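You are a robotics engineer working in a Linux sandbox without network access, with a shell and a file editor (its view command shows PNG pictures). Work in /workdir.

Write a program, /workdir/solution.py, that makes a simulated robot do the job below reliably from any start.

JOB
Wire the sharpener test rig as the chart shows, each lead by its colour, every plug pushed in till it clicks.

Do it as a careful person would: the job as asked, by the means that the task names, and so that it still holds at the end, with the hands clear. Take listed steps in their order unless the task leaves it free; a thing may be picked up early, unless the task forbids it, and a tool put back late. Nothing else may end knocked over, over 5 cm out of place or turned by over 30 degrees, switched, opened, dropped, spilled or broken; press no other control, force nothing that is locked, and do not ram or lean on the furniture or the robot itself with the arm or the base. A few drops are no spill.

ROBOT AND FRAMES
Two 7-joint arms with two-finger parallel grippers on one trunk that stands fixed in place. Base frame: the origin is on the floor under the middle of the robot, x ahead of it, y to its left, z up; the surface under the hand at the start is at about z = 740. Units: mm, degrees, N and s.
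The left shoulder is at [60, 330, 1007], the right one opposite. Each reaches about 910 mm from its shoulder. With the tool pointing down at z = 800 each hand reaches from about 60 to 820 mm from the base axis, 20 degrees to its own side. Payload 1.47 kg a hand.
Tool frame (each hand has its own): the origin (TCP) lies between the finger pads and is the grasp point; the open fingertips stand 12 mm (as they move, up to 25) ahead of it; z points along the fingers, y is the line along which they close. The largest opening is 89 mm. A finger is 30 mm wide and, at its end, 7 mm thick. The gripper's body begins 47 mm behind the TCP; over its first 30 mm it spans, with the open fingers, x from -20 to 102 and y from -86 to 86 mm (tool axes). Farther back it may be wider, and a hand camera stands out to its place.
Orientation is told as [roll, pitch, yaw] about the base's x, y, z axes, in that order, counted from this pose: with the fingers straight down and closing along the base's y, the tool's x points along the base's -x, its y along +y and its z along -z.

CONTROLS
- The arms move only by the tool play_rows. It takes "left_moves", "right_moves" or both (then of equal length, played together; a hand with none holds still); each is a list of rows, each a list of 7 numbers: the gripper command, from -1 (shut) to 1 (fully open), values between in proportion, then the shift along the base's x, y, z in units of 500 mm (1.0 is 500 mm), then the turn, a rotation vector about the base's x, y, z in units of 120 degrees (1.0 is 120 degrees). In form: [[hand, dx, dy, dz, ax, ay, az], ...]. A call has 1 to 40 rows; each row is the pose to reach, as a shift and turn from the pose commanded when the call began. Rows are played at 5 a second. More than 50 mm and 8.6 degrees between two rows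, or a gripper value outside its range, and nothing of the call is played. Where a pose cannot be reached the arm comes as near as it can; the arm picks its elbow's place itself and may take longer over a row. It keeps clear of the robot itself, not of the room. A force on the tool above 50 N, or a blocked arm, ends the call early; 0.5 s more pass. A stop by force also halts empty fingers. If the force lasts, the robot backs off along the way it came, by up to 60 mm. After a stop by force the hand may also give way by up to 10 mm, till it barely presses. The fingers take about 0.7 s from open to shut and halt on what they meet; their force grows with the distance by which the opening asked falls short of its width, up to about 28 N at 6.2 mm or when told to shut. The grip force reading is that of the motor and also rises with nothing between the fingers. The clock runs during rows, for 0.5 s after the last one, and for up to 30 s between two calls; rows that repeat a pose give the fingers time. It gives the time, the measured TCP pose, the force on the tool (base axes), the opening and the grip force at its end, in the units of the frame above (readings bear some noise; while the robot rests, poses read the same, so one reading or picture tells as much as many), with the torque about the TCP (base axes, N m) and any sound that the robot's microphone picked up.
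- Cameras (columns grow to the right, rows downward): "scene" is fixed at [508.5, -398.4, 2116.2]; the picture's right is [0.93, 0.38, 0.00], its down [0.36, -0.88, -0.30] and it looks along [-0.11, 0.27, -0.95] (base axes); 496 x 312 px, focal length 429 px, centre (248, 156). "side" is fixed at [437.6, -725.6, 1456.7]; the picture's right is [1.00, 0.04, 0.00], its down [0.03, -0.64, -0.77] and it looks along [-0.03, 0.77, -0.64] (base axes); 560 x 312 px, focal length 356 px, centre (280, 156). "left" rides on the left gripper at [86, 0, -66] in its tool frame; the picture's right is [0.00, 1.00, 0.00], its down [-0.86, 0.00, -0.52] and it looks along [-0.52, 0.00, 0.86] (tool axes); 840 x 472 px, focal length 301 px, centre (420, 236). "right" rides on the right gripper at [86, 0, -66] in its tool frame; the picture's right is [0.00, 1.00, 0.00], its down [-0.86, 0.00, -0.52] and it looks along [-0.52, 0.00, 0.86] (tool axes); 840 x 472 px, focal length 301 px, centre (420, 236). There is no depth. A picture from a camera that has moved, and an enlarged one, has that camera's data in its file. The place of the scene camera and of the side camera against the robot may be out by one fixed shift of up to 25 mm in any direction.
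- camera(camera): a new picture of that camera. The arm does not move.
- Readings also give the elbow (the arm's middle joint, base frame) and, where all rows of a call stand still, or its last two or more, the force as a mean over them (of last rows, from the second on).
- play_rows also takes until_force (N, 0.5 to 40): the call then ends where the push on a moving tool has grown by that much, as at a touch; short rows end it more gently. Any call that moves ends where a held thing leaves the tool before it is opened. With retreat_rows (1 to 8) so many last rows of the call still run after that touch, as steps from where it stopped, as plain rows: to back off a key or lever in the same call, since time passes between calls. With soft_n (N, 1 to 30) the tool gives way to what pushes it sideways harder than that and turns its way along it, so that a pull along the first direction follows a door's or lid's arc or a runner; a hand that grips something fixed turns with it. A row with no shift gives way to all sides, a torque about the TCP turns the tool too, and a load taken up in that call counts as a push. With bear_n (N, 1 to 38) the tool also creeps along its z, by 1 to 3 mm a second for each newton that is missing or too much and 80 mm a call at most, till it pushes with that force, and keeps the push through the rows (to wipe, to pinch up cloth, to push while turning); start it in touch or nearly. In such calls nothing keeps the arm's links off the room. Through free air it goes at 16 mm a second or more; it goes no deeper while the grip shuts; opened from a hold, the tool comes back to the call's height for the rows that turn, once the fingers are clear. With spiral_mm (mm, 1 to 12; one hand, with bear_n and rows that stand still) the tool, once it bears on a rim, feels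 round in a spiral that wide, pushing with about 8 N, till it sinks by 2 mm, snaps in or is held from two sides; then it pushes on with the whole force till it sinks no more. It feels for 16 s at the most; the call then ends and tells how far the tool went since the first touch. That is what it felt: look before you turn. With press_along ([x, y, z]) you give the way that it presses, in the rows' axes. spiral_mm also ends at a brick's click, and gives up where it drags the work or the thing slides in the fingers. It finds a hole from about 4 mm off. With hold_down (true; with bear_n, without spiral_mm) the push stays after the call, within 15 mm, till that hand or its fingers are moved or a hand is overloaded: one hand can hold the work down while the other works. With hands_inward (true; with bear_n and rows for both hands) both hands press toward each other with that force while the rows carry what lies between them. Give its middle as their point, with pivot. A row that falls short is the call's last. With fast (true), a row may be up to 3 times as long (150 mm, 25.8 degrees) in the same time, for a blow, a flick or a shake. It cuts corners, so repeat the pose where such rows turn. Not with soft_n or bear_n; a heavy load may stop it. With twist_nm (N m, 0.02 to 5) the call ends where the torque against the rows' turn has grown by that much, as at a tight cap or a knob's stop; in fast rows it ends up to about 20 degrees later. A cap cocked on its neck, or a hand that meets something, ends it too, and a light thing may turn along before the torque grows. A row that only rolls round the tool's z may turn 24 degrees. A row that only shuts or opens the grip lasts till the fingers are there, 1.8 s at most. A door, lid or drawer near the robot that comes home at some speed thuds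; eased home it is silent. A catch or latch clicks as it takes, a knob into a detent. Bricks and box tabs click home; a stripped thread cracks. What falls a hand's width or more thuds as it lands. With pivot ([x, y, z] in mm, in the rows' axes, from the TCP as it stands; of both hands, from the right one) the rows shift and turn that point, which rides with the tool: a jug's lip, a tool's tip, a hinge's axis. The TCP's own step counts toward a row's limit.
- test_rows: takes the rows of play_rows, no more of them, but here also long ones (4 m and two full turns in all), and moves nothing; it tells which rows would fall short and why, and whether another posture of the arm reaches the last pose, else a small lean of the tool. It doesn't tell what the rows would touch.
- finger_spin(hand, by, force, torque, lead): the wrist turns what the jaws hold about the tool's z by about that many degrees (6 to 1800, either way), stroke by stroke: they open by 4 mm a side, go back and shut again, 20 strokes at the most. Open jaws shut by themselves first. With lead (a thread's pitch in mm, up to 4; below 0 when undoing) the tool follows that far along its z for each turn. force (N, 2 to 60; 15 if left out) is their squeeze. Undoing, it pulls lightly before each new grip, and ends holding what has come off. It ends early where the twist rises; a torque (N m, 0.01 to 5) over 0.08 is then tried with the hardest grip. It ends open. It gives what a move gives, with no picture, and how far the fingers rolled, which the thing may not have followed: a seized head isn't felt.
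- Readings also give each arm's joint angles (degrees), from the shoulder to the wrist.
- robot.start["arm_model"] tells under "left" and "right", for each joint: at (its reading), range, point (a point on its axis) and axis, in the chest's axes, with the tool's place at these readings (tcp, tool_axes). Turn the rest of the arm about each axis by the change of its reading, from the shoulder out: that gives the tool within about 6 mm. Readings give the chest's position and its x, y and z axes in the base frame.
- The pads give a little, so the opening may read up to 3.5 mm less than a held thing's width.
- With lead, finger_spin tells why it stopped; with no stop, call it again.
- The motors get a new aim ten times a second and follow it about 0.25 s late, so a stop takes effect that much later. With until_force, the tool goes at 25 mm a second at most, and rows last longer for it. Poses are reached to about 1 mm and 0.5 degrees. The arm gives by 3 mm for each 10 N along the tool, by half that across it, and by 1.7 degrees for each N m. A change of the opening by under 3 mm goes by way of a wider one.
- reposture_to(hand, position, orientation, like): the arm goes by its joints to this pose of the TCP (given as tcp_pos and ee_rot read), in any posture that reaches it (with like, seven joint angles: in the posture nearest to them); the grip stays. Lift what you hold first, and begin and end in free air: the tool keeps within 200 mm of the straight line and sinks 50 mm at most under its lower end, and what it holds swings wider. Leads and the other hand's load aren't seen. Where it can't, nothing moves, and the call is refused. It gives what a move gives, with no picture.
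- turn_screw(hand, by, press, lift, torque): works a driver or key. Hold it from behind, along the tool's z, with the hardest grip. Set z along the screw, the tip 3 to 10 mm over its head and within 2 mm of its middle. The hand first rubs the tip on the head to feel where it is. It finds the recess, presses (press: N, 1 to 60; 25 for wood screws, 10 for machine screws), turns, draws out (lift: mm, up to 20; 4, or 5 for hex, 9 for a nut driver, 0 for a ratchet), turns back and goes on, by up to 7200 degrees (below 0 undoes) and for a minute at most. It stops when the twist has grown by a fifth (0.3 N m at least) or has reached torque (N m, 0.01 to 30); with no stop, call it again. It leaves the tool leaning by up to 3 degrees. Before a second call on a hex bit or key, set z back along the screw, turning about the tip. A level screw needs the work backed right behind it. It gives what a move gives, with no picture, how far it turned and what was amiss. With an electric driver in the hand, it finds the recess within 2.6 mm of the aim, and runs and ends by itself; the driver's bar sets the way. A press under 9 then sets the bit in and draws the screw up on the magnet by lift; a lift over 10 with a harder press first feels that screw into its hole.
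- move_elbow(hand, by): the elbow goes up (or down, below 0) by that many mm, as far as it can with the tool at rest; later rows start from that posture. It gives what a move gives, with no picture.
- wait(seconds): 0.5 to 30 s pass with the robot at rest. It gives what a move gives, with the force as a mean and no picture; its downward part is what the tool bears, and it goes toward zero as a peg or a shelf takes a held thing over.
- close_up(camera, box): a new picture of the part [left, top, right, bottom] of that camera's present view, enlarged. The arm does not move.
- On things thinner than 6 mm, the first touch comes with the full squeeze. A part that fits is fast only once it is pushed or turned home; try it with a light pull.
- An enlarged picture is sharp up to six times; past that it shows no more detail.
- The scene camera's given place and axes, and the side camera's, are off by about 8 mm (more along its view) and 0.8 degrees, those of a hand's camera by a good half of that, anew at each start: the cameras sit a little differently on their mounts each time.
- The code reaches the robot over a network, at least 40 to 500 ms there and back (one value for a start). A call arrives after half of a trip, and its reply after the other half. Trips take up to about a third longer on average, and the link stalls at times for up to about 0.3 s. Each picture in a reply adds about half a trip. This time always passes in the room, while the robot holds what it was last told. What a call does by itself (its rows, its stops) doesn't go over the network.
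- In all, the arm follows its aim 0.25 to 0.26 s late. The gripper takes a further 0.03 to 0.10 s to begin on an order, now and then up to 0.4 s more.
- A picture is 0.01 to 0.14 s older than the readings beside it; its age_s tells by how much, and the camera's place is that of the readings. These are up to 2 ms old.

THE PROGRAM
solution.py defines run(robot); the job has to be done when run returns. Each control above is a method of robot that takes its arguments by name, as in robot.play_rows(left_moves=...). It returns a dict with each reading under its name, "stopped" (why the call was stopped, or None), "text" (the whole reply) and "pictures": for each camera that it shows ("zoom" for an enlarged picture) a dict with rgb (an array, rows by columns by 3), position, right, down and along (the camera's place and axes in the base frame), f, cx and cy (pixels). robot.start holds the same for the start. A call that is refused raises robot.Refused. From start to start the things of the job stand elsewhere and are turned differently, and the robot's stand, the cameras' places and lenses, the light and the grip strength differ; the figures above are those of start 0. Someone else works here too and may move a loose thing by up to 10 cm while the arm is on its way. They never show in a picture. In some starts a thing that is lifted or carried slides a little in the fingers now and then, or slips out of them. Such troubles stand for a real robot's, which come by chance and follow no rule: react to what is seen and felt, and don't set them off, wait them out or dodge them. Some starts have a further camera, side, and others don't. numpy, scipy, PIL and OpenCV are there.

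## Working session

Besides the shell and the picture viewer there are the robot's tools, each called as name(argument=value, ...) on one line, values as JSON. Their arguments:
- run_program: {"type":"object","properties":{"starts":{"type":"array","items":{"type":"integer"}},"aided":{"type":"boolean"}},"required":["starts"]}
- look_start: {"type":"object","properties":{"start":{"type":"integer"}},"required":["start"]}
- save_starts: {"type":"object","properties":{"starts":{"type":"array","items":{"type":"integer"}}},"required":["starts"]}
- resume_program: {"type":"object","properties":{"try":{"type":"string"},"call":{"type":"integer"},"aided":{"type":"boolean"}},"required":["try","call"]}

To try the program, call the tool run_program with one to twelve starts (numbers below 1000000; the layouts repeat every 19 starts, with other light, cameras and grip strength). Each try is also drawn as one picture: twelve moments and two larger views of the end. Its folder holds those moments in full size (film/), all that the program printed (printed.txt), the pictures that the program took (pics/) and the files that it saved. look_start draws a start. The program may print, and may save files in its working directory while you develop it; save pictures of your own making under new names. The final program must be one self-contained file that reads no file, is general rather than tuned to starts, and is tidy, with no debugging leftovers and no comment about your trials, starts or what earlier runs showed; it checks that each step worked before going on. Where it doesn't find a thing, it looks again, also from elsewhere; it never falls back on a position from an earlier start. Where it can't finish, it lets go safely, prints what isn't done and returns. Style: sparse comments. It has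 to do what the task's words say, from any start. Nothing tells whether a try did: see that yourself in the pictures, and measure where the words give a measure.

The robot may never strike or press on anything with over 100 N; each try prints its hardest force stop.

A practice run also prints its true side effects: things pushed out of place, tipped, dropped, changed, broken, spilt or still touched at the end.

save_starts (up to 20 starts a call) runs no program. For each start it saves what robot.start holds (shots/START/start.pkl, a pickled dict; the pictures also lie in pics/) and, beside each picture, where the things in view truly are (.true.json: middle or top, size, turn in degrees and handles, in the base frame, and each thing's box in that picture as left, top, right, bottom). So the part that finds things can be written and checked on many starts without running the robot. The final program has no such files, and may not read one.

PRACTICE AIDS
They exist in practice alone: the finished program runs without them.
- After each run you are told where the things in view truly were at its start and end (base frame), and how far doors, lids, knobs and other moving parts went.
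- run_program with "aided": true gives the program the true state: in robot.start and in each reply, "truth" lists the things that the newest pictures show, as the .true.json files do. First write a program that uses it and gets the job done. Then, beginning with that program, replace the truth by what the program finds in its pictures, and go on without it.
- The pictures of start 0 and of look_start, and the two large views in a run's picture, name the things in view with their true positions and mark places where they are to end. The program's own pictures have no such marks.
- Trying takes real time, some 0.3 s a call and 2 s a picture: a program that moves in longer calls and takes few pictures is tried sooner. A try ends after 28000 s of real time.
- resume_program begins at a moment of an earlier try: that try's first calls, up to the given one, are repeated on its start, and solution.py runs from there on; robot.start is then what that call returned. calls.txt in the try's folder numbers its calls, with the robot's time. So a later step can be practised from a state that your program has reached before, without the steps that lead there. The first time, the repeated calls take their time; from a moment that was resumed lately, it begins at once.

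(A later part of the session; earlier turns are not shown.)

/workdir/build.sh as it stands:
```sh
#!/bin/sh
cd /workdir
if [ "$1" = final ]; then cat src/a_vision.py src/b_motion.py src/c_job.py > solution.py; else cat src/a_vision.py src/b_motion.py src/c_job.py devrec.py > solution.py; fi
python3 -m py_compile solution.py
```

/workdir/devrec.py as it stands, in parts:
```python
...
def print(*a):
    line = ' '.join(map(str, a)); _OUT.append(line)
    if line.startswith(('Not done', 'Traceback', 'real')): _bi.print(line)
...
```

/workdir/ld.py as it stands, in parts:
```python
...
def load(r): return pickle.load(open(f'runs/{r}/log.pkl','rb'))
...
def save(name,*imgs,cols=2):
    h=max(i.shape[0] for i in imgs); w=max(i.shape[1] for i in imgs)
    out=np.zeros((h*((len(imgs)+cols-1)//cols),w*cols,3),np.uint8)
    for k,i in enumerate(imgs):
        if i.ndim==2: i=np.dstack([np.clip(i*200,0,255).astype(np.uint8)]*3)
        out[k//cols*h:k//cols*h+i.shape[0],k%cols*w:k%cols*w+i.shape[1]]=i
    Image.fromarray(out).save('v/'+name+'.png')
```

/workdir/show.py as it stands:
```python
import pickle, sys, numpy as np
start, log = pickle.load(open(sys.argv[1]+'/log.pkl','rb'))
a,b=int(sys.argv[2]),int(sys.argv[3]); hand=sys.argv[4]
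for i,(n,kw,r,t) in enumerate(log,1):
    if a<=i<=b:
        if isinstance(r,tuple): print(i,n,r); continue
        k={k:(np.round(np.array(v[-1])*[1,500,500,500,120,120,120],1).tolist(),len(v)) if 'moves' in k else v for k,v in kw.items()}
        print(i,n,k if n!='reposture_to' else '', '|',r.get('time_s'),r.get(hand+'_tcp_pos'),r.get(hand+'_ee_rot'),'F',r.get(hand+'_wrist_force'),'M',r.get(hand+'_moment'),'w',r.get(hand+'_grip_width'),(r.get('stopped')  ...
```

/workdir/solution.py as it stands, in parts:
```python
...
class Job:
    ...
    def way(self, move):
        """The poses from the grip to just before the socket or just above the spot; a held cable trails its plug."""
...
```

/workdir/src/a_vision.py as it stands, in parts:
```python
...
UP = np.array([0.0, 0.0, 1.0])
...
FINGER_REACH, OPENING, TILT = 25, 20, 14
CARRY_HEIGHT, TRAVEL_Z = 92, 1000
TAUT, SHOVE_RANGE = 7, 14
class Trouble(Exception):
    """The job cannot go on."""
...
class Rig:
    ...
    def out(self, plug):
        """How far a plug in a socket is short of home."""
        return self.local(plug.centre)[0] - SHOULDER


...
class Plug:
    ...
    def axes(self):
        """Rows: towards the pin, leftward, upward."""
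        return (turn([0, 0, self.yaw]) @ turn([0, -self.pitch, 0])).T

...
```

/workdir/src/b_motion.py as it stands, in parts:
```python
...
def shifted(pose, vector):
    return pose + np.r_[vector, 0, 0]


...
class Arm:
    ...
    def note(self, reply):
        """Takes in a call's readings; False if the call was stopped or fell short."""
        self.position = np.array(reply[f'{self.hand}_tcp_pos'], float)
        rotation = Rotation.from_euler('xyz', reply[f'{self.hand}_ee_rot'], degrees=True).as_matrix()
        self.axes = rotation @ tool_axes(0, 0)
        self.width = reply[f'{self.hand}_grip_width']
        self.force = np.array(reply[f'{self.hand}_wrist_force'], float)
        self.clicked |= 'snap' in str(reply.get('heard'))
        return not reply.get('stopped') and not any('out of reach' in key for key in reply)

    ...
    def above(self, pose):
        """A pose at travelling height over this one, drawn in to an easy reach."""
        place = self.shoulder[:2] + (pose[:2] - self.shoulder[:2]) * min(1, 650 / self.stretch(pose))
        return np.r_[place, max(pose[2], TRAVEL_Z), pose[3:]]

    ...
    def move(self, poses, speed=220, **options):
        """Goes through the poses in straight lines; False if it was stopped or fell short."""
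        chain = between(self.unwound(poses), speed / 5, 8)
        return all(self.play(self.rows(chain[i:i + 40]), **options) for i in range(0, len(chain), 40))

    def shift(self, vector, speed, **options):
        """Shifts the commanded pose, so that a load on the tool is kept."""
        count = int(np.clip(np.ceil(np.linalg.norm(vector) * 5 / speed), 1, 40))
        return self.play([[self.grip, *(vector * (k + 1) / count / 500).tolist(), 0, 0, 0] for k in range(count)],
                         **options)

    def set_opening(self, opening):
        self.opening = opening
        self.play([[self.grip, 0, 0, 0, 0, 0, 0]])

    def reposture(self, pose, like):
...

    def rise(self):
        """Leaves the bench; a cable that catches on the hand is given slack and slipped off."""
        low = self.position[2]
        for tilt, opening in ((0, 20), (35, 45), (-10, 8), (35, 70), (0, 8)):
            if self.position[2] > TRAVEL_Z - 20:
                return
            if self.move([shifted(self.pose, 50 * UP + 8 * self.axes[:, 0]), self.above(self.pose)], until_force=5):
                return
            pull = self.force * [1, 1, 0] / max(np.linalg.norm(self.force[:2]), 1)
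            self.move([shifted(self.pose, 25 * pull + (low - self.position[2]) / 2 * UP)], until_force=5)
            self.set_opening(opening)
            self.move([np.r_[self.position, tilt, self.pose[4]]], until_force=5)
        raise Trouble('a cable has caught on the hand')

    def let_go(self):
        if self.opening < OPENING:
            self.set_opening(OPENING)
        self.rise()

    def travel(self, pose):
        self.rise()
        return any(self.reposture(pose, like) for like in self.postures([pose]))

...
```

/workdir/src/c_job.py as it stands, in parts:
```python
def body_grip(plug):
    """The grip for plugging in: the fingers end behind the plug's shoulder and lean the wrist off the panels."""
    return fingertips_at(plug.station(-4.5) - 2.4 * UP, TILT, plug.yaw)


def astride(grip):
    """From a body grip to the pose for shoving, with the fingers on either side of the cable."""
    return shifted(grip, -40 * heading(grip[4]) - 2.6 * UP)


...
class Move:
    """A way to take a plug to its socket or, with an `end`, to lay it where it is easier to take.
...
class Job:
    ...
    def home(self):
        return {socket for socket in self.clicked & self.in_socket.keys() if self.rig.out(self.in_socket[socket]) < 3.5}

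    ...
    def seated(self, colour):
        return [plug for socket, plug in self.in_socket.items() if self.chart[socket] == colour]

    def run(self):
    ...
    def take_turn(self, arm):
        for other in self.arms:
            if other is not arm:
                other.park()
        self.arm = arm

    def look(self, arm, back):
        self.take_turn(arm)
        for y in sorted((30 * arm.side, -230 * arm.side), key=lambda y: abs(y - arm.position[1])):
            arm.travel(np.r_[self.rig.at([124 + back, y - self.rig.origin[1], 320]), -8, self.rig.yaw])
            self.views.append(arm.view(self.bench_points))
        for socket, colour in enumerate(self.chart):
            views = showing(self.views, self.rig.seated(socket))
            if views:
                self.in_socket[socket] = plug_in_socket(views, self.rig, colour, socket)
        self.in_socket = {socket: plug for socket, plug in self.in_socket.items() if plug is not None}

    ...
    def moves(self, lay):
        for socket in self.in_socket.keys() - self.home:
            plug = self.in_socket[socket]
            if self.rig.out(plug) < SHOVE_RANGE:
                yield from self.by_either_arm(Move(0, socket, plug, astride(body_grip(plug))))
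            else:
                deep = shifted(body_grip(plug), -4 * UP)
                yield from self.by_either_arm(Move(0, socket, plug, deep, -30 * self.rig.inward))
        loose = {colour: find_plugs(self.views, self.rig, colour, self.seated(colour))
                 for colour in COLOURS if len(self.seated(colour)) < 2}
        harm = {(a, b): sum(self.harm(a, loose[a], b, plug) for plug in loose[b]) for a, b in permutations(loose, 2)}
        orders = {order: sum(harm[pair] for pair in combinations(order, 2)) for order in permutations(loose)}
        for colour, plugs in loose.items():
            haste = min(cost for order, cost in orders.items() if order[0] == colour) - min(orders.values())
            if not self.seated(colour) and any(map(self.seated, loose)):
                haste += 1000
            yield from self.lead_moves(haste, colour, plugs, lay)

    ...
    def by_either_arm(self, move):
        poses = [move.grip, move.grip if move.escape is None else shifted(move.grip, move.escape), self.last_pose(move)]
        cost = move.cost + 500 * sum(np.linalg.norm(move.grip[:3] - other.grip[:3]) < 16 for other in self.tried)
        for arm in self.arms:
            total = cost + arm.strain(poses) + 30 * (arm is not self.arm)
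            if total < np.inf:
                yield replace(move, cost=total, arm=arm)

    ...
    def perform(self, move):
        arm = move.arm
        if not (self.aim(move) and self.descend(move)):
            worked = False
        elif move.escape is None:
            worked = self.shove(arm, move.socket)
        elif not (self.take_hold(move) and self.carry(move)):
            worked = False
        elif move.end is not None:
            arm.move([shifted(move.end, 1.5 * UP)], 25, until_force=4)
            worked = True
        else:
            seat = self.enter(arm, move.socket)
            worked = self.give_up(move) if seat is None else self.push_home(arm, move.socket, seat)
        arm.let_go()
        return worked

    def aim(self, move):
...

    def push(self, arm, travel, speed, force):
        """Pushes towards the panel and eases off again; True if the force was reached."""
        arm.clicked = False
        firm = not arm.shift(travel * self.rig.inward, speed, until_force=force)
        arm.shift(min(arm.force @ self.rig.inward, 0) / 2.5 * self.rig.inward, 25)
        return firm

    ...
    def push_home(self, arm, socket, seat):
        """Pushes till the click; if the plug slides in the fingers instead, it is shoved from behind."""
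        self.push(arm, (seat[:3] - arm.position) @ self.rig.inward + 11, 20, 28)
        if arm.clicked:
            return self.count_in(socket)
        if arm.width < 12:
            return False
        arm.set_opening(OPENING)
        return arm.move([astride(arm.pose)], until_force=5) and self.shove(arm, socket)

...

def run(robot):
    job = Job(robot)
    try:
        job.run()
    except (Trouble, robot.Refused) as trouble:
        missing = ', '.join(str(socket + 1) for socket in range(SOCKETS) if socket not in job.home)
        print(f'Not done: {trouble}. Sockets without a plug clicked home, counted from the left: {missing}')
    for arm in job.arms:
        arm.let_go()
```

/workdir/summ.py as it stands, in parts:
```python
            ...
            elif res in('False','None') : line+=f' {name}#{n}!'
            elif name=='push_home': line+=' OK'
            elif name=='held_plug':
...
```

```bash
cd /workdir; python3 show.py runs/015_start23 1 12 left | cut -c1-240; cat runs/015_start23/trace.txt; python3 - <<'E'
import pickle,numpy as np
from PIL import Image
s,log=pickle.load(open('/workdir/runs/015_start23/log.pkl','rb'))
ims=[r['pictures']['left']['rgb'] for n,kw,r,t in log if n=='camera']
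s,log=pickle.load(open('/workdir/runs/013_start23/log.pkl','rb'))
for i in (90,91,92,93,94,95): print(i+1,log[i][0],log[i][2].get('text','')[:0], log[i][2].get('the left tool went since the first touch'), log[i][2].get('stopped'))
z=log[93][2]['pictures']['zoom']['rgb']
Image.fromarray(np.vstack(ims+[z[:,:840]])).save('/workdir/v/a.png')
E
python3 show.py runs/013_start23 89 94 left | cut -c1-240; grep -E "#(9[0-9]) " runs/013_start23/printed.txt | cut -c1-200
```

```text
1 play_rows {'left_moves': ([-1.0, 29.3, 0.1, 0.0, 0.0, 0.0, 0.0], 8), 'until_force': 28} | 188.6 [554.3, -182.0, 804.3] [2.6, -14.5, -0.9] F [-2.4, 1.0, 1.6] M [-0.01, 0.02, -0.02] w 0.1 stopped in row 5 (le 
2 play_rows {'left_moves': ([-1.0, -1.0, -0.0, -0.0, 0.0, 0.0, 0.0], 1)} | 190.1 [552.4, -182.2, 804.6] [2.6, -14.6, -1.0] F [-0.3, 0.4, -0.6] M [0.0, 0.03, 0.0] w 0.1  
3 camera {'camera': 'left'} | None None None F None M None w None  
4 play_rows {'left_moves': ([-0.6, 0.0, 0.0, 0.0, 0.0, 0.0, 0.0], 1)} | 192.1 [553.5, -181.5, 804.7] [2.6, -14.6, -0.9] F [0.1, 0.5, -0.4] M [0.01, 0.04, -0.01] w 19.9  
5 play_rows {'left_moves': ([-0.6, -42.2, 43.8, 195.3, -2.5, 0.0, -0.7], 6), 'until_force': 5} | 200.9 [515.0, -139.7, 999.2] [0.0, -14.7, -1.0] F [0.1, 0.8, -0.1] M [0.04, -0.04, 0.02] w 19.9  
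        #1 play_rows {'stopped': 'stopped in row 5 (left hand): the force on the tool changed by as much as was asked; the commanded pose now li'}
190s #2 push_home  -> False | at [ 552.4 -182.2  804.6   14.6   -1. ] w 0.1 F [-0.3  0.4 -0.6]
real 12 robot 201 {'push_home!': 1}
91 close_up  None None
92 play_rows  None stopped in row 13 (left hand): the force on the tool changed by as much as was asked; the commanded pose now lies on the row's line, as far along as the tool got
93 play_rows  None None
94 close_up  None None
95 play_rows  None stopped in row 11 (left hand): the force on the tool changed by as much as was asked; the commanded pose now lies on the row's line, as far along as the tool got
96 play_rows  [7.4, 1.7, 3.5] stopped in row 5 (left hand): it sank and bears again, or is held from two sides; the commanded pose is now the measured one
89 play_rows {'left_moves': ([-1.0, 0.0, 0.0, 0.0, 0.0, 0.0, 0.0], 1)} | 171.9 [432.2, -108.6, 772.1] [-0.1, -13.8, 72.0] F [0.9, -0.4, 0.0] M [0.01, 0.0, -0.01] w 13.8  
90 play_rows {'left_moves': ([-1.0, 74.0, -77.2, 34.7, 0.2, -0.1, -71.9], 18)} | 176.3 [507.3, -186.0, 804.6] [-0.1, -13.9, 0.3] F [0.3, 0.4, -0.2] M [0.01, 0.01, -0.05] w 13.8  
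91 close_up {'camera': 'left', 'box': [298, 248, 547, 388]} | None None None F None M None w None  
92 play_rows {'left_moves': ([-1.0, 27.8, 0.3, 2.0, 0.1, -1.9, -0.2], 13), 'until_force': 6} | 180.0 [528.1, -187.1, 808.1] [0.2, -15.6, -0.4] F [-0.4, -0.9, 0.2] M [-0.01, 0.06, -0.07] w 13.8 stopped in row 13 (l 
93 play_rows {'left_moves': ([-1.0, -18.0, 1.3, -1.5, -0.2, -0.2, 0.4], 3)} | 181.3 [509.7, -184.5, 807.2] [-0.1, -16.0, 0.2] F [0.1, 1.0, 0.3] M [-0.02, -0.01, 0.0] w 13.8  
94 close_up {'camera': 'left', 'box': [298, 248, 547, 388]} | None None None F None M None w None  
176s #90 carry  -> True | at [ 507.3 -186.   804.6   13.9    0.3] w 13.8 F [ 0.3  0.4 -0.2]
176s #91 held_plug  -> <[ 513.3 -186.   782.7] y0 p-1.9> | at [ 507.3 -186.   804.6   13.9    0.3] w 13.8 F [ 0.3  0.4 -0.2]
        #92 play_rows {'stopped': 'stopped in row 13 (left hand): the force on the tool changed by as much as was asked; the commanded pose now l'}
181s #94 held_plug  -> <[ 516.9 -184.5  785.6] y0 p-0.2> | at [ 509.7 -184.5  807.2   16.     0.2] w 13.8 F [0.1 1.  0.3]
        #95 play_rows {'stopped': 'stopped in row 11 (left hand): the force on the tool changed by as much as was asked; the commanded pose now l'}
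        #96 play_rows {'stopped': 'stopped in row 5 (left hand): it sank and bears again, or is held from two sides; the commanded pose is now th'}
194s #96 enter  -> [ 552.5 -185.7  806.5   16.2    0.1] | at [ 534.2 -184.3  809.3   15.7    0.4] w 13.8 F [ 0.4 -1.4  0.1]
        #99 play_rows {'stopped': 'stopped in row 2 (left hand): the force on the tool changed by as much as was asked; the commanded pose now li'}
```

View /workdir/v/a.png

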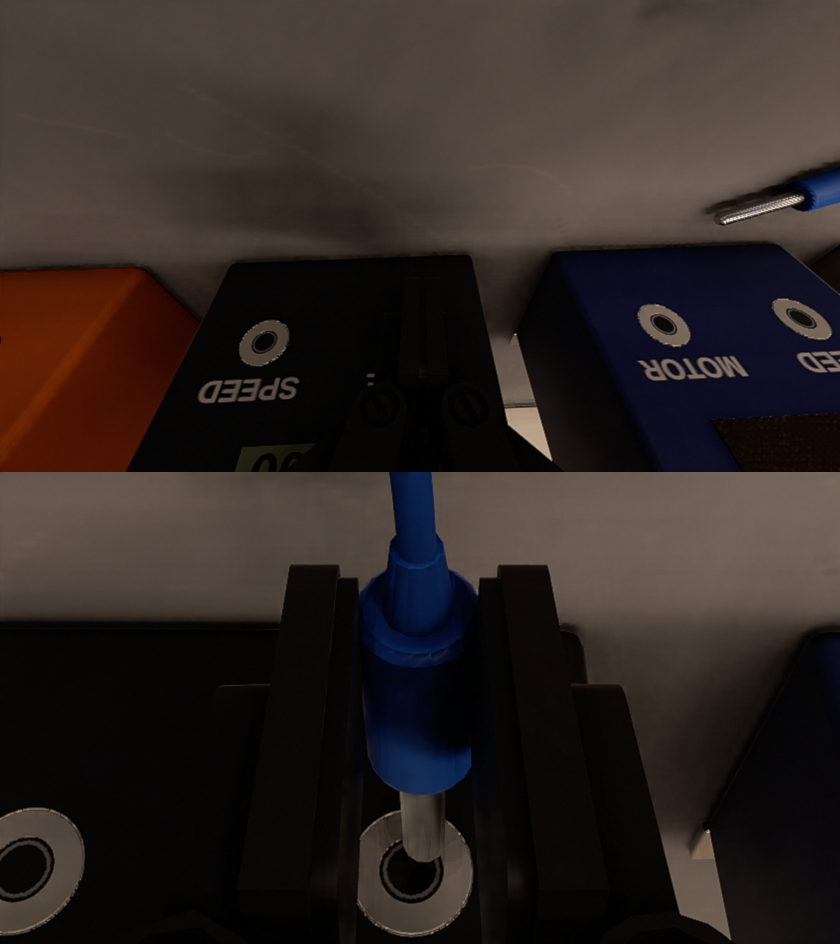

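```bash
cd /workdir; cat > ed.py <<'E'
def sub(path, old, new):
    s=open(path).read(); assert s.count(old)==1,(path,old,s.count(old)); open(path,'w').write(s.replace(old,new))
def span(path, a, b, new):
    s=open(path).read(); i=s.index(a); j=s.index(b,i); open(path,'w').write(s[:i]+new+s[j:])
A='src/a_vision.py'; B='src/b_motion.py'; C='src/c_job.py'
E
python3 - <<'E'
exec(open('/workdir/ed.py').read())
span(B,'    def rise(self):','    def travel(','''    def rise(self):
        """Leaves the bench; a cable that catches on the hand is given slack and slipped off. False if it stays."""
        low = self.position[2]
        for tilt in (0, 30, -10, 30, 0):
            if self.position[2] > TRAVEL_Z - 20:
                return True
            self.move([shifted(self.pose, 50 * UP + 8 * self.axes[:, 0]), self.above(self.pose)], until_force=5)
            if not self.stopped:
                return True
            pull = self.force * [1, 1, 0] / max(np.linalg.norm(self.force[:2]), 1)
            slack = shifted(self.pose, 25 * pull + (low - self.position[2]) / 2 * UP)
            self.move([slack, np.r_[slack[:3], tilt, slack[4]]], until_force=5)
        return False

    def let_go(self):
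        if self.opening < OPENING:
            self.set_opening(OPENING)
        return self.rise()

''')
sub(B,'''        return not reply.get('stopped') and not any(''','''        self.stopped = bool(reply.get('stopped'))
        return not self.stopped and not any(''')
sub(B,'''    def travel(self, pose):
        self.rise()
        return any(''','''    def travel(self, pose):
        return self.rise() and any(''')
sub(C,'''        self.take_turn(arm)
        arm.rise()
        return any(arm.reposture(arm.above''','''        self.take_turn(arm)
        return any(arm.reposture(arm.above''')
sub(C,'''        arm.let_go()
        return worked
''','''        if not arm.let_go():
            raise Trouble('a cable has caught on the hand')
        return worked
''')
E
./build.sh; sed -i 's/@ self.rig.inward + 11, 20, 28)/@ self.rig.inward + 11, 20, 9)/' solution.py; grep -c "11, 20, 9)" solution.py
```

```text
1
```

run_program(starts=[31])

```text
start 31: the program ran to its end; ended at 1733 s after 727 calls; force stops 0; side effects: none; picture: runs/016_start31/film.png
truly, at the start (base frame, mm): red lead middle [421.0, 89.0, 743.0]; red plug middle [529.0, 146.0, 747.0], turned -89.0 degrees; red plug middle [531.0, 36.0, 747.0], turned -89.0 degrees; yellow lead middle [490.0, 278.0, 743.0]; yellow plug middle [573.0, 368.0, 747.0], turned -69.0 degrees; yellow plug middle [611.0, 265.0, 747.0], turned -69.0 degrees; green lead middle [452.0, -246.0, 743.0]; green plug middle [558.0, -185.0, 747.0], turned -87.0 degrees; green plug middle [564.0, -295.0, 747.0], turned -87.0 degrees; blue lead middle [520.0, -93.0, 743.0]; blue plug middle [623.0, -28.0, 747.0], turned -85.0 degrees; blue plug middle [633.0, -137.0, 747.0], turned -85.0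 degrees
truly, at the end (base frame, mm): red lead middle [577.0, 272.0, 773.0]; red plug middle [670.0, 180.0, 785.0], turned -90.0 degrees; red plug middle [670.0, 340.0, 785.0], turned -89.0 degrees; yellow lead middle [579.0, 130.0, 763.0]; yellow plug middle [670.0, 240.0, 785.0], turned -89.0 degrees; yellow plug middle [670.0, 20.0, 785.0], turned -90.0 degrees; green lead middle [575.0, -34.0, 770.0]; green plug middle [666.0, 80.0, 785.0], turned -90.0 degrees; green plug middle [670.0, -145.0, 785.0], turned -90.0 degrees; blue lead middle [568.0, -173.0, 764.0]; blue plug middle [667.0, -85.0, 785.0], turned -91.0 degrees; blue plug middle [670.0, -260.0, 785.0], turned -90.0 degrees
real 1952 robot 1733 {'approach': 26, 'shove': 24, 'snap': 6}
```

```bash
cd /workdir; sed -i "s/elif name=='push_home': line+=' OK'/elif name in('push_home','shove'): line+=' OK' if name=='push_home' else ' shove'/; s/(LAY b-?\\\\d+)?/(LAY b-?\\\\d+|SHOVE)?/" summ.py; python3 summ.py runs/016_start31 | cut -c1-160; grep -E "^---|shove" runs/016_start31/trace.txt | cut -c1-200 | head -60; head -5 runs/016_start31/trace.txt
```

```text
== runs/016_start31
 survey#26! read_chart#28!
60s #37 r s5 c288 (613,-29,747) y5  shove OK
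147s #72 r s5 c30 (650,-84,786) y0 SHOVE shove
212s #98 r s5 c30 (650,-85,786) y0 SHOVE shove
276s #124 r s5 c30 (650,-85,786) y1 SHOVE shove
342s #150 r s5 c30 (652,-84,786) y0 SHOVE shove
407s #176 r s5 c30 (652,-85,786) y0 SHOVE shove
476s #202 r s5 c30 (654,-85,786) y1 SHOVE shove
545s #228 r s5 c30 (655,-85,785) y0 SHOVE shove
582s #246 r s7 c60 (624,-143,746) y18  shove OK
666s #281 r s5 c30 (656,-85,786) y0 SHOVE shove
708s #300 l s4 c423 (603,262,746) y20  shove OK
777s #327 l s1 c243 (546,262,747) y68  shove OK
858s #362 l s1 c62 (651,240,785) y0 SHOVE shove
924s #388 l s2 c561 (519,146,746) y2  shove OK
1012s #423 l s2 c44 (657,180,785) y-0 SHOVE shove
1048s #441 l s0 c102 (527,36,747) y-46  shove OK
1140s #475 r s3 c768 (548,-186,747) y3 LAY b45
1198s #494 l s3 c208 (559,-17,746) y5  shove OK
1279s #529 l s3 c30 (651,80,785) y1 SHOVE shove
1339s #555 l s3 c30 (653,80,785) y1 SHOVE shove
1398s #581 l s3 c30 (654,80,785) y1 SHOVE shove
1457s #607 l s3 c30 (655,80,785) y1 SHOVE shove
1517s #633 l s3 c30 (655,80,785) y1 SHOVE shove
1576s #659 l s3 c30 (656,80,785) y1 SHOVE shove
1634s #684 r s6 c768 (516,-176,747) y-68 LAY b45
1678s #702 r s6 c7 (547,-63,747) y-35  shove OK
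--- 53s #35 home [] out {} 2 views
93s #54 shove  -> True | at [605.4 -83.5 799.7  11.9   0.7] w 5.6 F [-0.4 -0.8 -0.1]
--- 127s #69 home [] out {5: 9.8} 4 views
160s #80 shove  -> True | at [614.9 -83.8 805.4  12.5  -0.6] w 5.4 F [-0.6 -0.8  2.2]
--- 194s #95 home [] out {5: 9.4} 4 views
225s #106 shove  -> True | at [615.5 -84.4 801.8  12.2   0.2] w 8.1 F [-1.7 -2.8  1.9]
--- 260s #121 home [] out {5: 9.3} 4 views
290s #132 shove  -> True | at [616.6 -84.  800.6  12.4   0.1] w 7.6 F [ 0.7 -3.2  1.5]
--- 324s #147 home [] out {5: 8.2} 4 views
355s #158 shove  -> True | at [616.8 -83.5 806.5  12.7  -0.5] w 3.6 F [-1.3 -2.4  2.5]
--- 389s #173 home [] out {5: 7.7} 4 views
420s #184 shove  -> True | at [619.4 -84.7 805.9  12.5  -0.3] w 6.0 F [ 0.9 -0.1  1.5]
--- 454s #199 home [] out {5: 5.9} 4 views
489s #210 shove  -> True | at [619.9 -85.1 806.9  14.2  -0.1] w 3.1 F [-1.2  1.6  2.6]
--- 522s #225 home [] out {5: 4.4} 4 views
559s #236 shove  -> True | at [620.7 -84.2 806.2  13.8  -0.8] w 5.7 F [-0.9 -0.9  2.7]
--- 576s #244 home [5] out {5: 3.5} 2 views
618s #263 shove  -> True | at [ 614.5 -260.7  803.8   13.9   -0.1] w 5.4 F [ 0.3  0.  -0.3]
--- 650s #278 home [7] out {5: 3.7, 7: 0.5} 4 views
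679s #289 shove  -> True | at [612.  -82.7 802.2  12.1  -0.1] w 5.4 F [ 1.6 -1.   0.6]
--- 697s #297 home [5, 7] out {5: 3.0, 7: 0.3} 2 views
751s #317 shove  -> True | at [625.4  19.5 801.2  11.3  -0.2] w 7.4 F [ 1.4 -0.8  1.1]
--- 770s #325 home [4, 5, 7] out {4: 0.4, 5: 3.2, 7: 1.1} 2 views
810s #344 shove  -> True | at [607.4 238.5 800.   12.3  -0.9] w 6.0 F [1.3 2.6 1.3]
--- 841s #359 home [4, 5, 7] out {1: 8.9, 4: 0.2, 5: 3.1, 7: 0.7} 4 views
870s #370 shove  -> True | at [624.7 238.7 807.1  13.6   0.9] w 4.0 F [-2.6  2.   3.1]
--- 907s #385 home [1, 4, 5, 7] out {1: -0.5, 4: 0.3, 5: 3.0, 7: 0.6} 4 views
962s #405 shove  -> True | at [620.6 179.8 805.8  13.1   0.2] w 5.9 F [-1.5  1.   1.8]
--- 994s #420 home [1, 4, 5, 7] out {1: -0.5, 2: 3.5, 4: 0.4, 5: 3.3, 7: 0.6} 4 views
1025s #431 shove  -> True | at [625.  178.9 805.5  12.3  -0.3] w 6.2 F [0.  1.5 1.7]
--- 1042s #439 home [1, 2, 4, 5, 7] out {1: -0.4, 2: -0.4, 4: 0.4, 5: 3.3, 7: 1.0} 2 views
1092s #458 shove  -> True | at [624.4 339.2 805.5  13.8  -0. ] w 6.3 F [ 0.9  2.1 -0.3]
--- 1128s #473 home [0, 1, 2, 4, 5, 7] out {0: 0.6, 1: -0.3, 2: -0.7, 4: 0.3, 5: 3.3, 7: 0.6} 4 views
--- 1188s #491 home [0, 1, 2, 4, 5, 7] out {0: 0.2, 1: -0.5, 2: -0.7, 4: -0.0, 5: 3.0, 7: -0.1} 2 views
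1234s #511 shove  -> True | at [615.7  79.2 800.5  11.2  -0.4] w 7.7 F [1.  0.8 1.8]
--- 1268s #526 home [0, 1, 2, 4, 5, 7] out {0: 0.1, 1: -0.5, 2: -0.3, 3: 9.1, 4: 0.5, 5: 3.3, 7: 0.6} 4 views
1292s #537 shove  -> True | at [618.5  79.1 800.8  12.5   0.4] w 7.8 F [2.3 1.3 1.8]
--- 1327s #552 home [0, 1, 2, 4, 5, 7] out {0: 0.3, 1: -0.3, 2: -0.5, 3: 6.8, 4: 0.7, 5: 3.4, 7: 0.9} 4 views
1352s #563 shove  -> True | at [608.4  77.7 801.4  12.5   0.1] w 5.3 F [-0.4  2.3  3.3]
--- 1386s #578 home [0, 1, 2, 4, 5, 7] out {0: 0.4, 1: -0.5, 2: -0.4, 3: 6.2, 4: 0.4, 5: 3.4, 7: 0.7} 4 views
1411s #589 shove  -> True | at [619.5  78.5 806.3  12.4   0.2] w 3.6 F [-2.8  2.   5.4]
--- 1447s #604 home [0, 1, 2, 4, 5, 7] out {0: 0.3, 1: -0.3, 2: -0.2, 3: 5.4, 4: 0.8, 5: 3.3, 7: 0.6} 4 views
1472s #615 shove  -> True | at [619.6  79.1 804.6  14.    0.4] w 7.0 F [-0.9  1.6  1.3]
--- 1505s #630 home [0, 1, 2, 4, 5, 7] out {0: 0.5, 1: -0.4, 2: -0.4, 3: 4.7, 4: 0.6, 5: 3.4, 7: 0.8} 4 views
1530s #641 shove  -> True | at [620.5  78.6 804.7  12.6   0.2] w 7.1 F [1.9 1.7 1.6]
--- 1566s #656 home [0, 1, 2, 4, 5, 7] out {0: 0.2, 1: -0.3, 2: -0.3, 3: 3.9, 4: 0.8, 5: 3.3, 7: 0.7} 4 views
1588s #667 shove  -> True | at [621.3  78.8 803.6  12.3   0.4] w 7.7 F [0.3 1.6 2.3]
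--- 1625s #682 home [0, 1, 2, 3, 4, 5, 7] out {0: 0.2, 1: -0.3, 2: -0.5, 3: 3.3, 4: 0.9, 5: 3.3, 7: 0.7} 4 views
--- 1674s #700 home [0, 1, 2, 3, 4, 5, 7] out {0: 0.4, 1: -0.3, 2: -0.2, 3: 3.3, 4: 0.6, 5: 3.3, 7: 0.3} 2 views
1715s #719 shove  -> True | at [ 625.4 -144.7  802.5   12.2    0.5] w 8.1 F [-0.8  0.   2. ]
--- 1733s #727 home [0, 1, 2, 3, 4, 5, 6, 7] out {0: 0.2, 1: -0.0, 2: -0.0, 3: 3.4, 4: 1.0, 5: 3.3, 6: 0.7, 7: 0.3} 2 views
real 1952 robot 1733 {'approach': 26, 'shove': 24, 'snap': 6}
[[ 675.4  675.2  675.2  675.   674.9  674.7  674.6  674.5]
 [ 340.   239.8  179.7   79.8   19.8  -85.2 -145.1 -259.9]
 [ 784.5  784.4  784.3  784.4  784.4  784.5  784.5  784.6]] [array([-4.7, -3. , -3.4,  0.1, -0.4,  0.4]), array([-2.9,  3. ,  1.7,  0.1, -0.1,  0.2])]
29s #26 survey  -> None | at [ 535.7 -131.6 1058.9   31.6    1.1] w 88.6 F [-0.4 -0.7 -0.6]
39s #28 read_chart  -> None | at [ 535.7 -131.6 1058.9   31.6    1.1] w 88.6 F [-0.4 -0.7 -0.6]
```

```bash
cd /workdir; python3 show.py runs/016_start31 46 56 right | cut -c1-240;  python3 show.py runs/016_start31 74 81 right | cut -c1-240; python3 show.py runs/016_start31 256 264 right | cut -c1-240; cat > t33.py <<'E'
import pickle,glob,numpy as np
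for d in sorted(glob.glob('runs/013_start*')):
    s,log=pickle.load(open(d+'/log.pkl','rb')); line=d[-2:]+': '; prev=None
    for i,(n,kw,r,t) in enumerate(log,1):
        if n=='play_rows' and kw.get('until_force',0)>7.5 or (n=='play_rows' and prev==i-1 and 'until_force' in kw):
            h='left' if 'left_moves' in kw else 'right'
            if prev!=i-1: line+=f' |'
            prev=i
            F=r[h+'_wrist_force']
            line+=f" {-F[0]:.0f},{F[1]:.0f},{F[2]:.0f}"+('S' if 'snap' in str(r.get('heard')) else '')+('s' if r.get('stopped') else '')
    print(line)
E
python3 t33.py
```

```text
46 close_up {'camera': 'right', 'box': [302, 240, 552, 380]} | None None None F None M None w None  
47 play_rows {'right_moves': ([-1.0, 24.4, 0.6, 2.6, 0.1, 0.1, 0.3], 11), 'until_force': 6} | 81.4 [630.0, -85.2, 806.6] [0.0, -13.9, 0.1] F [-2.5, -0.4, -0.3] M [0.03, 0.05, 0.0] w 13.8  
48 play_rows {'right_moves': ([-1.0, 29.8, -0.0, 0.0, 0.0, 0.0, 0.0], 8), 'until_force': 9} | 83.2 [638.7, -85.0, 805.3] [-0.3, -13.5, 0.2] F [-1.1, 0.3, -1.1] M [-0.03, 0.04, -0.01] w 13.8 stopped in row 5 (ri 
49 play_rows {'right_moves': ([-1.0, -0.4, 0.0, -0.0, 0.0, 0.0, 0.0], 1)} | 84.1 [638.5, -85.0, 805.7] [-0.3, -13.8, 0.2] F [-0.7, -0.2, -1.9] M [0.0, 0.04, -0.01] w 13.8  
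50 play_rows {'right_moves': ([-0.6, 0.0, 0.0, 0.0, 0.0, 0.0, 0.0], 1)} | 85.2 [638.1, -85.1, 806.8] [-0.3, -13.9, 0.2] F [0.2, 0.1, -0.6] M [0.03, 0.03, -0.04] w 19.7  
51 play_rows {'right_moves': ([-0.6, -40.0, -0.1, -2.6, 0.3, 0.0, 0.1], 1), 'until_force': 5} | 87.7 [599.1, -86.5, 804.0] [0.2, -13.9, 0.1] F [-0.7, 0.9, 0.3] M [-0.01, -0.04, -0.01] w 19.7  
52 play_rows {'right_moves': ([-0.9, 0.0, 0.0, 0.0, 0.0, 0.0, 0.0], 1)} | 88.8 [599.2, -86.6, 804.0] [0.2, -13.9, 0.1] F [0.6, 0.0, -0.3] M [0.02, 0.02, -0.02] w 5.6  
53 play_rows {'right_moves': ([-0.9, 46.0, -0.1, 0.0, 0.0, 0.0, 0.0], 20), 'until_force': 34} | 92.1 [605.7, -83.2, 799.6] [-0.4, -11.5, 0.7] F [-3.5, -1.0, 0.7] M [-0.03, 0.01, -0.03] w 5.6 stopped in row 13 (r 
54 play_rows {'right_moves': ([-0.9, -1.4, 0.0, -0.0, 0.0, 0.0, 0.0], 1)} | 93.0 [605.4, -83.5, 799.7] [-0.3, -11.9, 0.7] F [-0.4, -0.8, -0.1] M [0.02, -0.03, 0.0] w 5.6  
55 play_rows {'right_moves': ([-0.6, 0.0, 0.0, 0.0, 0.0, 0.0, 0.0], 1)} | 94.2 [605.4, -82.9, 799.9] [-0.3, -11.8, 0.7] F [-0.6, 0.2, -0.6] M [0.02, 0.01, -0.02] w 19.6  
56 play_rows {'right_moves': ([-0.6, 0.0, 0.0, 200.1, 0.3, 0.0, 0.1], 6), 'until_force': 5} | 102.9 [604.0, -83.2, 1000.0] [0.2, -11.9, 0.7] F [0.0, 0.0, 0.3] M [0.0, 0.01, 0.0] w 19.6  
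74 wait {'seconds': 0.6} | 150.9 [599.7, -83.5, 884.7] [-0.2, -14.2, 0.4] F [0.1, 0.1, 0.2] M [0.03, -0.01, -0.03] w 19.6  
75 camera {'camera': 'right'} | None None None F None M None w None  
76 play_rows {'right_moves': ([-0.6, -2.4, -0.6, -59.5, 0.2, 0.2, -0.7], 3)} | 152.8 [595.9, -83.2, 824.6] [0.2, -14.1, -0.3] F [-0.9, 0.5, -0.6] M [0.0, -0.03, 0.03] w 19.6  
77 play_rows {'right_moves': ([-0.6, 1.4, -0.9, -19.4, -0.2, 0.1, -0.1], 5), 'until_force': 5} | 154.5 [597.6, -84.0, 805.4] [-0.3, -14.0, -0.2] F [1.5, 0.0, -0.5] M [0.02, 0.01, 0.0] w 19.6  
78 play_rows {'right_moves': ([-0.9, 0.0, 0.0, 0.0, 0.0, 0.0, 0.0], 1)} | 155.6 [597.8, -84.3, 805.9] [-0.3, -14.1, -0.7] F [0.7, 1.0, 0.2] M [0.01, -0.01, 0.0] w 5.4  
79 play_rows {'right_moves': ([-0.9, 46.0, -0.1, 0.0, 0.0, 0.0, 0.0], 20), 'until_force': 34} | 159.5 [615.3, -83.7, 805.4] [-0.8, -12.1, -0.5] F [-6.2, -1.5, 5.5] M [-0.06, 0.03, -0.02] w 5.4 stopped in row 16 (r 
80 play_rows {'right_moves': ([-0.9, -2.5, 0.0, -0.0, 0.0, 0.0, 0.0], 1)} | 160.4 [614.9, -83.8, 805.4] [-0.7, -12.5, -0.6] F [-0.6, -0.8, 2.2] M [-0.02, -0.06, 0.01] w 5.4  
81 play_rows {'right_moves': ([-0.6, 0.0, 0.0, 0.0, 0.0, 0.0, 0.0], 1)} | 161.6 [613.6, -83.0, 803.9] [-0.7, -12.1, -0.6] F [-1.0, -0.3, -0.6] M [0.0, 0.04, 0.0] w 20.2  
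256 play_rows {'right_moves': ([-1.0, 24.4, -1.0, -0.3, -0.1, 0.1, -0.0], 11), 'until_force': 6} | 605.3 [629.7, -259.8, 806.2] [0.0, -14.1, -0.1] F [-2.4, -0.8, -0.3] M [-0.01, 0.05, -0.06] w 13.6  
257 play_rows {'right_moves': ([-1.0, 29.9, -0.0, 0.0, 0.0, 0.0, 0.0], 8), 'until_force': 9} | 607.1 [642.2, -260.2, 806.7] [0.2, -14.0, -0.1] F [7.6, 0.3, -2.8] M [0.01, -0.09, 0.05] w 13.6 stopped in row 5 (ri 
258 play_rows {'right_moves': ([-1.0, 0.0, -0.0, 0.0, 0.0, 0.0, 0.0], 1)} | 608.0 [642.2, -260.3, 806.7] [0.2, -14.0, 0.1] F [6.8, 2.2, -2.4] M [0.03, -0.07, 0.05] w 13.6  
259 play_rows {'right_moves': ([-0.6, 0.0, 0.0, 0.0, 0.0, 0.0, 0.0], 1)} | 609.6 [642.2, -260.2, 806.6] [0.2, -14.0, 0.0] F [-0.4, -0.7, -0.7] M [0.01, 0.01, -0.02] w 19.7  
260 play_rows {'right_moves': ([-0.6, -40.0, 0.0, -2.6, -0.2, 0.0, -0.0], 1), 'until_force': 5} | 611.9 [599.4, -260.2, 803.0] [-0.3, -14.1, 0.1] F [0.6, -0.5, -0.2] M [-0.01, -0.03, -0.05] w 19.7  
261 play_rows {'right_moves': ([-0.9, 0.0, 0.0, 0.0, 0.0, 0.0, 0.0], 1)} | 613.0 [599.5, -260.1, 803.0] [-0.3, -14.0, 0.1] F [-0.7, 0.0, -1.3] M [0.0, 0.01, -0.02] w 5.8  
262 play_rows {'right_moves': ([-0.9, 46.0, -0.1, 0.0, 0.0, 0.0, 0.0], 20), 'until_force': 34} | 616.7 [615.4, -259.4, 802.5] [-0.6, -12.8, 0.1] F [-5.9, -1.1, 1.8] M [-0.04, 0.05, 0.0] w 4.8 stopped in row 15 (r snap
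263 play_rows {'right_moves': ([-0.9, -2.4, 0.0, -0.0, 0.0, 0.0, 0.0], 1)} | 617.8 [614.5, -260.7, 803.8] [-0.1, -13.9, -0.1] F [0.3, 0.0, -0.3] M [0.01, 0.02, 0.01] w 5.4  
264 play_rows {'right_moves': ([-0.6, 0.0, 0.0, 0.0, 0.0, 0.0, 0.0], 1)} | 618.9 [614.3, -260.6, 803.7] [-0.1, -13.9, -0.1] F [0.3, -0.2, -0.1] M [0.0, -0.01, 0.01] w 19.6  
19:  | 18,-2,3S | 13,3,2S | 12,-2,1S | 15,-5,2S | 11,5,1 26,13,7 0,0,-1s | 19,6,7 20,8,6S | 20,1,6S
20:  | 15,-0,-1S | 22,8,7S | 19,2,4S | 15,7,3 3,2,1Ss | 20,-5,7 1,0,1s 22,-6,9 | 15,-1,-1S | 20,-6,7S | 16,-4,4S | 20,-2,7 1,3,-1s 22,-0,4 | 22,-3,5 -2,2,-2s 17,-2,4 | 17,-1,6 27,-4,6 2,0,3s
21:  | 17,-2,2S | 17,5,4 27,10,8S | 21,5,5S | 19,-10,6S | 18,-3,0 -3,2,-2Ss | 19,-5,4S | 19,8,3S | 22,8,10S
22:  | 20,-2,5S | 19,5,7S | 19,4,4S | 23,4,7S | 17,-5,5 26,-7,8 3,-0,0s | 15,-3,3S | 20,-4,8 24,-5,8 2,-1,1s | 14,2,2S | 19,2,6S | 25,2,8S
23:  | 16,-0,2S | 9,1,2S | 19,-2,3S | 22,9,5 23,10,5 3,3,2s | 22,-6,6S | 12,3,1S | -3,-0,-1s 12,-4,4 -2,-1,-0Ss | 19,5,6S | 20,-5,5S
24:  | 21,-5,5 3,1,-2Ss | 23,5,6S | 19,-1,2S | 20,11,6S | 16,-5,6S | 17,8,3S | 22,-5,6S | 16,3,-0S
25:  | 24,-10,4 0,-1,4s 19,-8,9 | -3,-3,2s 10,-7,6 -0,-2,2s | 21,-9,6 3,-4,3s 25,-11,10 | 19,-10,6 2,-4,3Ss
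26:  | 17,-1,0 23,-2,3S | 16,5,4S | 19,5,6S | 1,-1,4s | 16,-4,6 20,-5,7S | 14,-3,2S | 17,-4,2S | 20,6,7S | 16,-4,3S
27:  | 22,4,5S | 26,4,10S | 23,0,4S | 20,4,5S | 22,-3,8S | 19,5,4S | 24,5,7S | 4,-2,1Ss
28:  | 19,7,5S | 13,-3,4S | 10,-1,0 22,-4,7S | 18,3,5 28,5,8S | 17,10,4S | 14,0,2S | -3,-1,-2s 9,4,1 26,8,7S | 21,13,6 0,2,1Ss
29:  | 17,-4,3S | 20,10,6 2,2,1Ss | 2,4,-0s 16,8,4 24,8,6 | -2,1,1s 12,5,6 1,3,2Ss | 20,5,7S | 24,5,7S | 19,3,3S | -2,-0,2s 18,-4,9 -0,-0,2s | 20,-4,8S | 20,4,3S
30:  | 0,0,2s | 16,-0,1S | 17,4,2S | 17,-4,7S | 24,-6,10S | 27,3,3 -0,0,1s 27,3,11 | 22,1,8S | 21,5,5 -1,1,1Ss | 17,1,2S | -2,0,2s 19,0,8 21,0,12S
```

```bash
cd /workdir; python3 - <<'E'
import re,glob,numpy as np
for f in sorted(glob.glob('runs/013_start*/printed.txt')):
    v=[]
    for l in open(f):
        a=re.match(r'--- \d+s #(\d+) home (\[.*?\]) out (\{.*\})',l)
        if a:
            o=eval(a[3]); v+=[o[s] for s in eval(a[2])]
    if v: print(f[5:16],len(v),np.round(np.percentile(v,[0,10,50,90,100]),1))
E
```

```text
013_start19 33 [-1.3 -1.1 -0.3  0.5  0.7]
013_start20 58 [-0.2 -0.   0.9  1.5  1.6]
013_start21 36 [-0.3  0.2  1.   1.6  1.7]
013_start22 67 [-1.7 -0.8  0.4  1.2  2.4]
013_start23 80 [-1.  -0.6  0.2  0.8  1.1]
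013_start24 53 [-0.7 -0.4  0.6  0.8  1. ]
013_start25 7 [0.8 1.  1.7 2.1 2.5]
013_start26 51 [-1.1 -0.5  0.7  1.3  2.5]
013_start27 43 [-0.1  0.6  1.4  2.   2.4]
013_start28 63 [-1.1 -0.7  0.   1.   1.6]
013_start29 59 [-1.  -0.6  0.3  0.8  1.2]
013_start30 65 [0.  0.3 1.1 1.6 1.9]
```

```bash
cd /workdir; python3 - <<'E'
exec(open('/workdir/ed.py').read())
span(C,'    def push(self','def run(robot)','''    def push(self, arm, socket, travel, limit):
        """Pushes till the click, in steps that also take the side load off the pin. True if the plug is home.

        A plug that looked home already and does not yield to the full force has clicked before.
        """
        inward, end = self.rig.inward, arm.position @ self.rig.inward + travel
        arm.clicked = False
        arm.shift((travel - 4) * inward, 20, until_force=16)
        for _ in range(12):
            load = -arm.force @ inward
            if arm.clicked or load > limit or arm.position @ inward > end:
                break
            arm.shift(3 * inward + 0.22 * (arm.force + load * inward), 15)
        arm.shift(-max(load, 0) / 2.5 * inward, 25)
        if arm.clicked or (load > limit and socket in self.in_socket and self.rig.out(self.in_socket[socket]) < 2):
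            self.clicked.add(socket)
            self.in_socket[socket] = self.rig.seated(socket)
        return socket in self.clicked

    def push_home(self, arm, socket, seat):
        """A plug that slides in the fingers before it clicks is shoved from behind."""
        if self.push(arm, socket, (seat[:3] - arm.position) @ self.rig.inward + 3, 30):
            return True
        arm.set_opening(OPENING)
        return arm.move([astride(arm.pose)], until_force=5) and self.shove(arm, socket)

    def shove(self, arm, socket):
        arm.set_opening(6)
        return self.push(arm, socket, 36, 32)


''')
sub(C,'''            if self.rig.out(plug) < SHOVE_RANGE:
                yield from self.by_either_arm(Move(0, socket, plug, astride(body_grip(plug))))
            else:
                deep = shifted(body_grip(plug), -4 * UP)
                yield from self.by_either_arm(Move(0, socket, plug, deep, -30 * self.rig.inward))
''','''            grip, out = body_grip(plug), self.rig.out(plug)
            if out < SHOVE_RANGE:
                yield from self.by_either_arm(Move(0, socket, plug, astride(grip)))
            afresh = Move(800 * (out < SHOVE_RANGE), socket, plug, shifted(grip, -4 * UP), (out - 45) * self.rig.inward)
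            yield from self.by_either_arm(afresh)
''')
E
grep -n "def carry" -A 10 src/c_job.py
```

```text
433:    def carry(self, move):
434-        """Follows the way; if a cable gets taut, it takes the lead back to where it lay."""
435-        arm, way = move.arm, self.way(move)
436-        if arm.move(way, 130, until_force=TAUT):
437-            return True
438-        if arm.width > 0.5:
439-            arm.retrace([shifted(move.grip, 1.5 * UP), *way])
440-        return False
441-
442-    def give_up(self, move):
443-        """Lays down on a clear spot what the hand still holds."""
```

```bash
cd /workdir; python3 - <<'E'
exec(open('/workdir/ed.py').read())
sub(C,'''        arm, way = move.arm, self.way(move)
        if arm.move(way''','''        arm, way = move.arm, self.way(move)
        if move.socket in self.in_socket:
            arm.shift(move.escape, 20, until_force=25)
        if arm.move(way''')
sub(C,'(travel - 4) * inward, 20, until_force=16)','(travel - 8) * inward, 20, until_force=13)')
sub(C,'''            return True
        arm.set_opening(OPENING)
''','''            return True
        if arm.width < 12:
            return False
        arm.set_opening(OPENING)
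''')
sub(C,'self.push(arm, socket, 36, 32)','self.push(arm, socket, 38, 32)')
E
./build.sh; sed -i 's/@ self.rig.inward + 3, 30)/@ self.rig.inward + 3 - 9 * (socket % 2), 30 - 28 * (socket % 2))/' solution.py; grep -c "socket % 2" solution.py
```

```text
1
```

run_program(starts=[31])

```text
start 31: the program ran to its end; ended at 854 s after 420 calls; force stops 0; side effects: none; picture: runs/017_start31/film.png
truly, at the start (base frame, mm): red lead middle [421.0, 89.0, 743.0]; red plug middle [529.0, 146.0, 747.0], turned -89.0 degrees; red plug middle [531.0, 36.0, 747.0], turned -89.0 degrees; yellow lead middle [490.0, 278.0, 743.0]; yellow plug middle [573.0, 368.0, 747.0], turned -69.0 degrees; yellow plug middle [611.0, 265.0, 747.0], turned -69.0 degrees; green lead middle [452.0, -246.0, 743.0]; green plug middle [558.0, -185.0, 747.0], turned -87.0 degrees; green plug middle [564.0, -295.0, 747.0], turned -87.0 degrees; blue lead middle [520.0, -93.0, 743.0]; blue plug middle [623.0, -28.0, 747.0], turned -85.0 degrees; blue plug middle [633.0, -137.0, 747.0], turned -85.0 degrees
truly, at the end (base frame, mm): red lead middle [577.0, 273.0, 773.0]; red plug middle [669.0, 180.0, 785.0], turned -90.0 degrees; red plug middle [669.0, 340.0, 785.0], turned -90.0 degrees; yellow lead middle [578.0, 130.0, 764.0]; yellow plug middle [670.0, 240.0, 785.0], turned -90.0 degrees; yellow plug middle [669.0, 20.0, 785.0], turned -90.0 degrees; green lead middle [577.0, -33.0, 772.0]; green plug middle [670.0, 80.0, 785.0], turned -90.0 degrees; green plug middle [670.0, -145.0, 785.0], turned -90.0 degrees; blue lead middle [569.0, -172.0, 765.0]; blue plug middle [669.0, -85.0, 785.0], turned -90.0 degrees; blue plug middle [670.0, -260.0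, 785.0], turned -91.0 degrees
real 1064 robot 853 {'approach': 13, 'shove!': 3, 'push_home!': 3, 'snap': 8, 'shove': 4}
```

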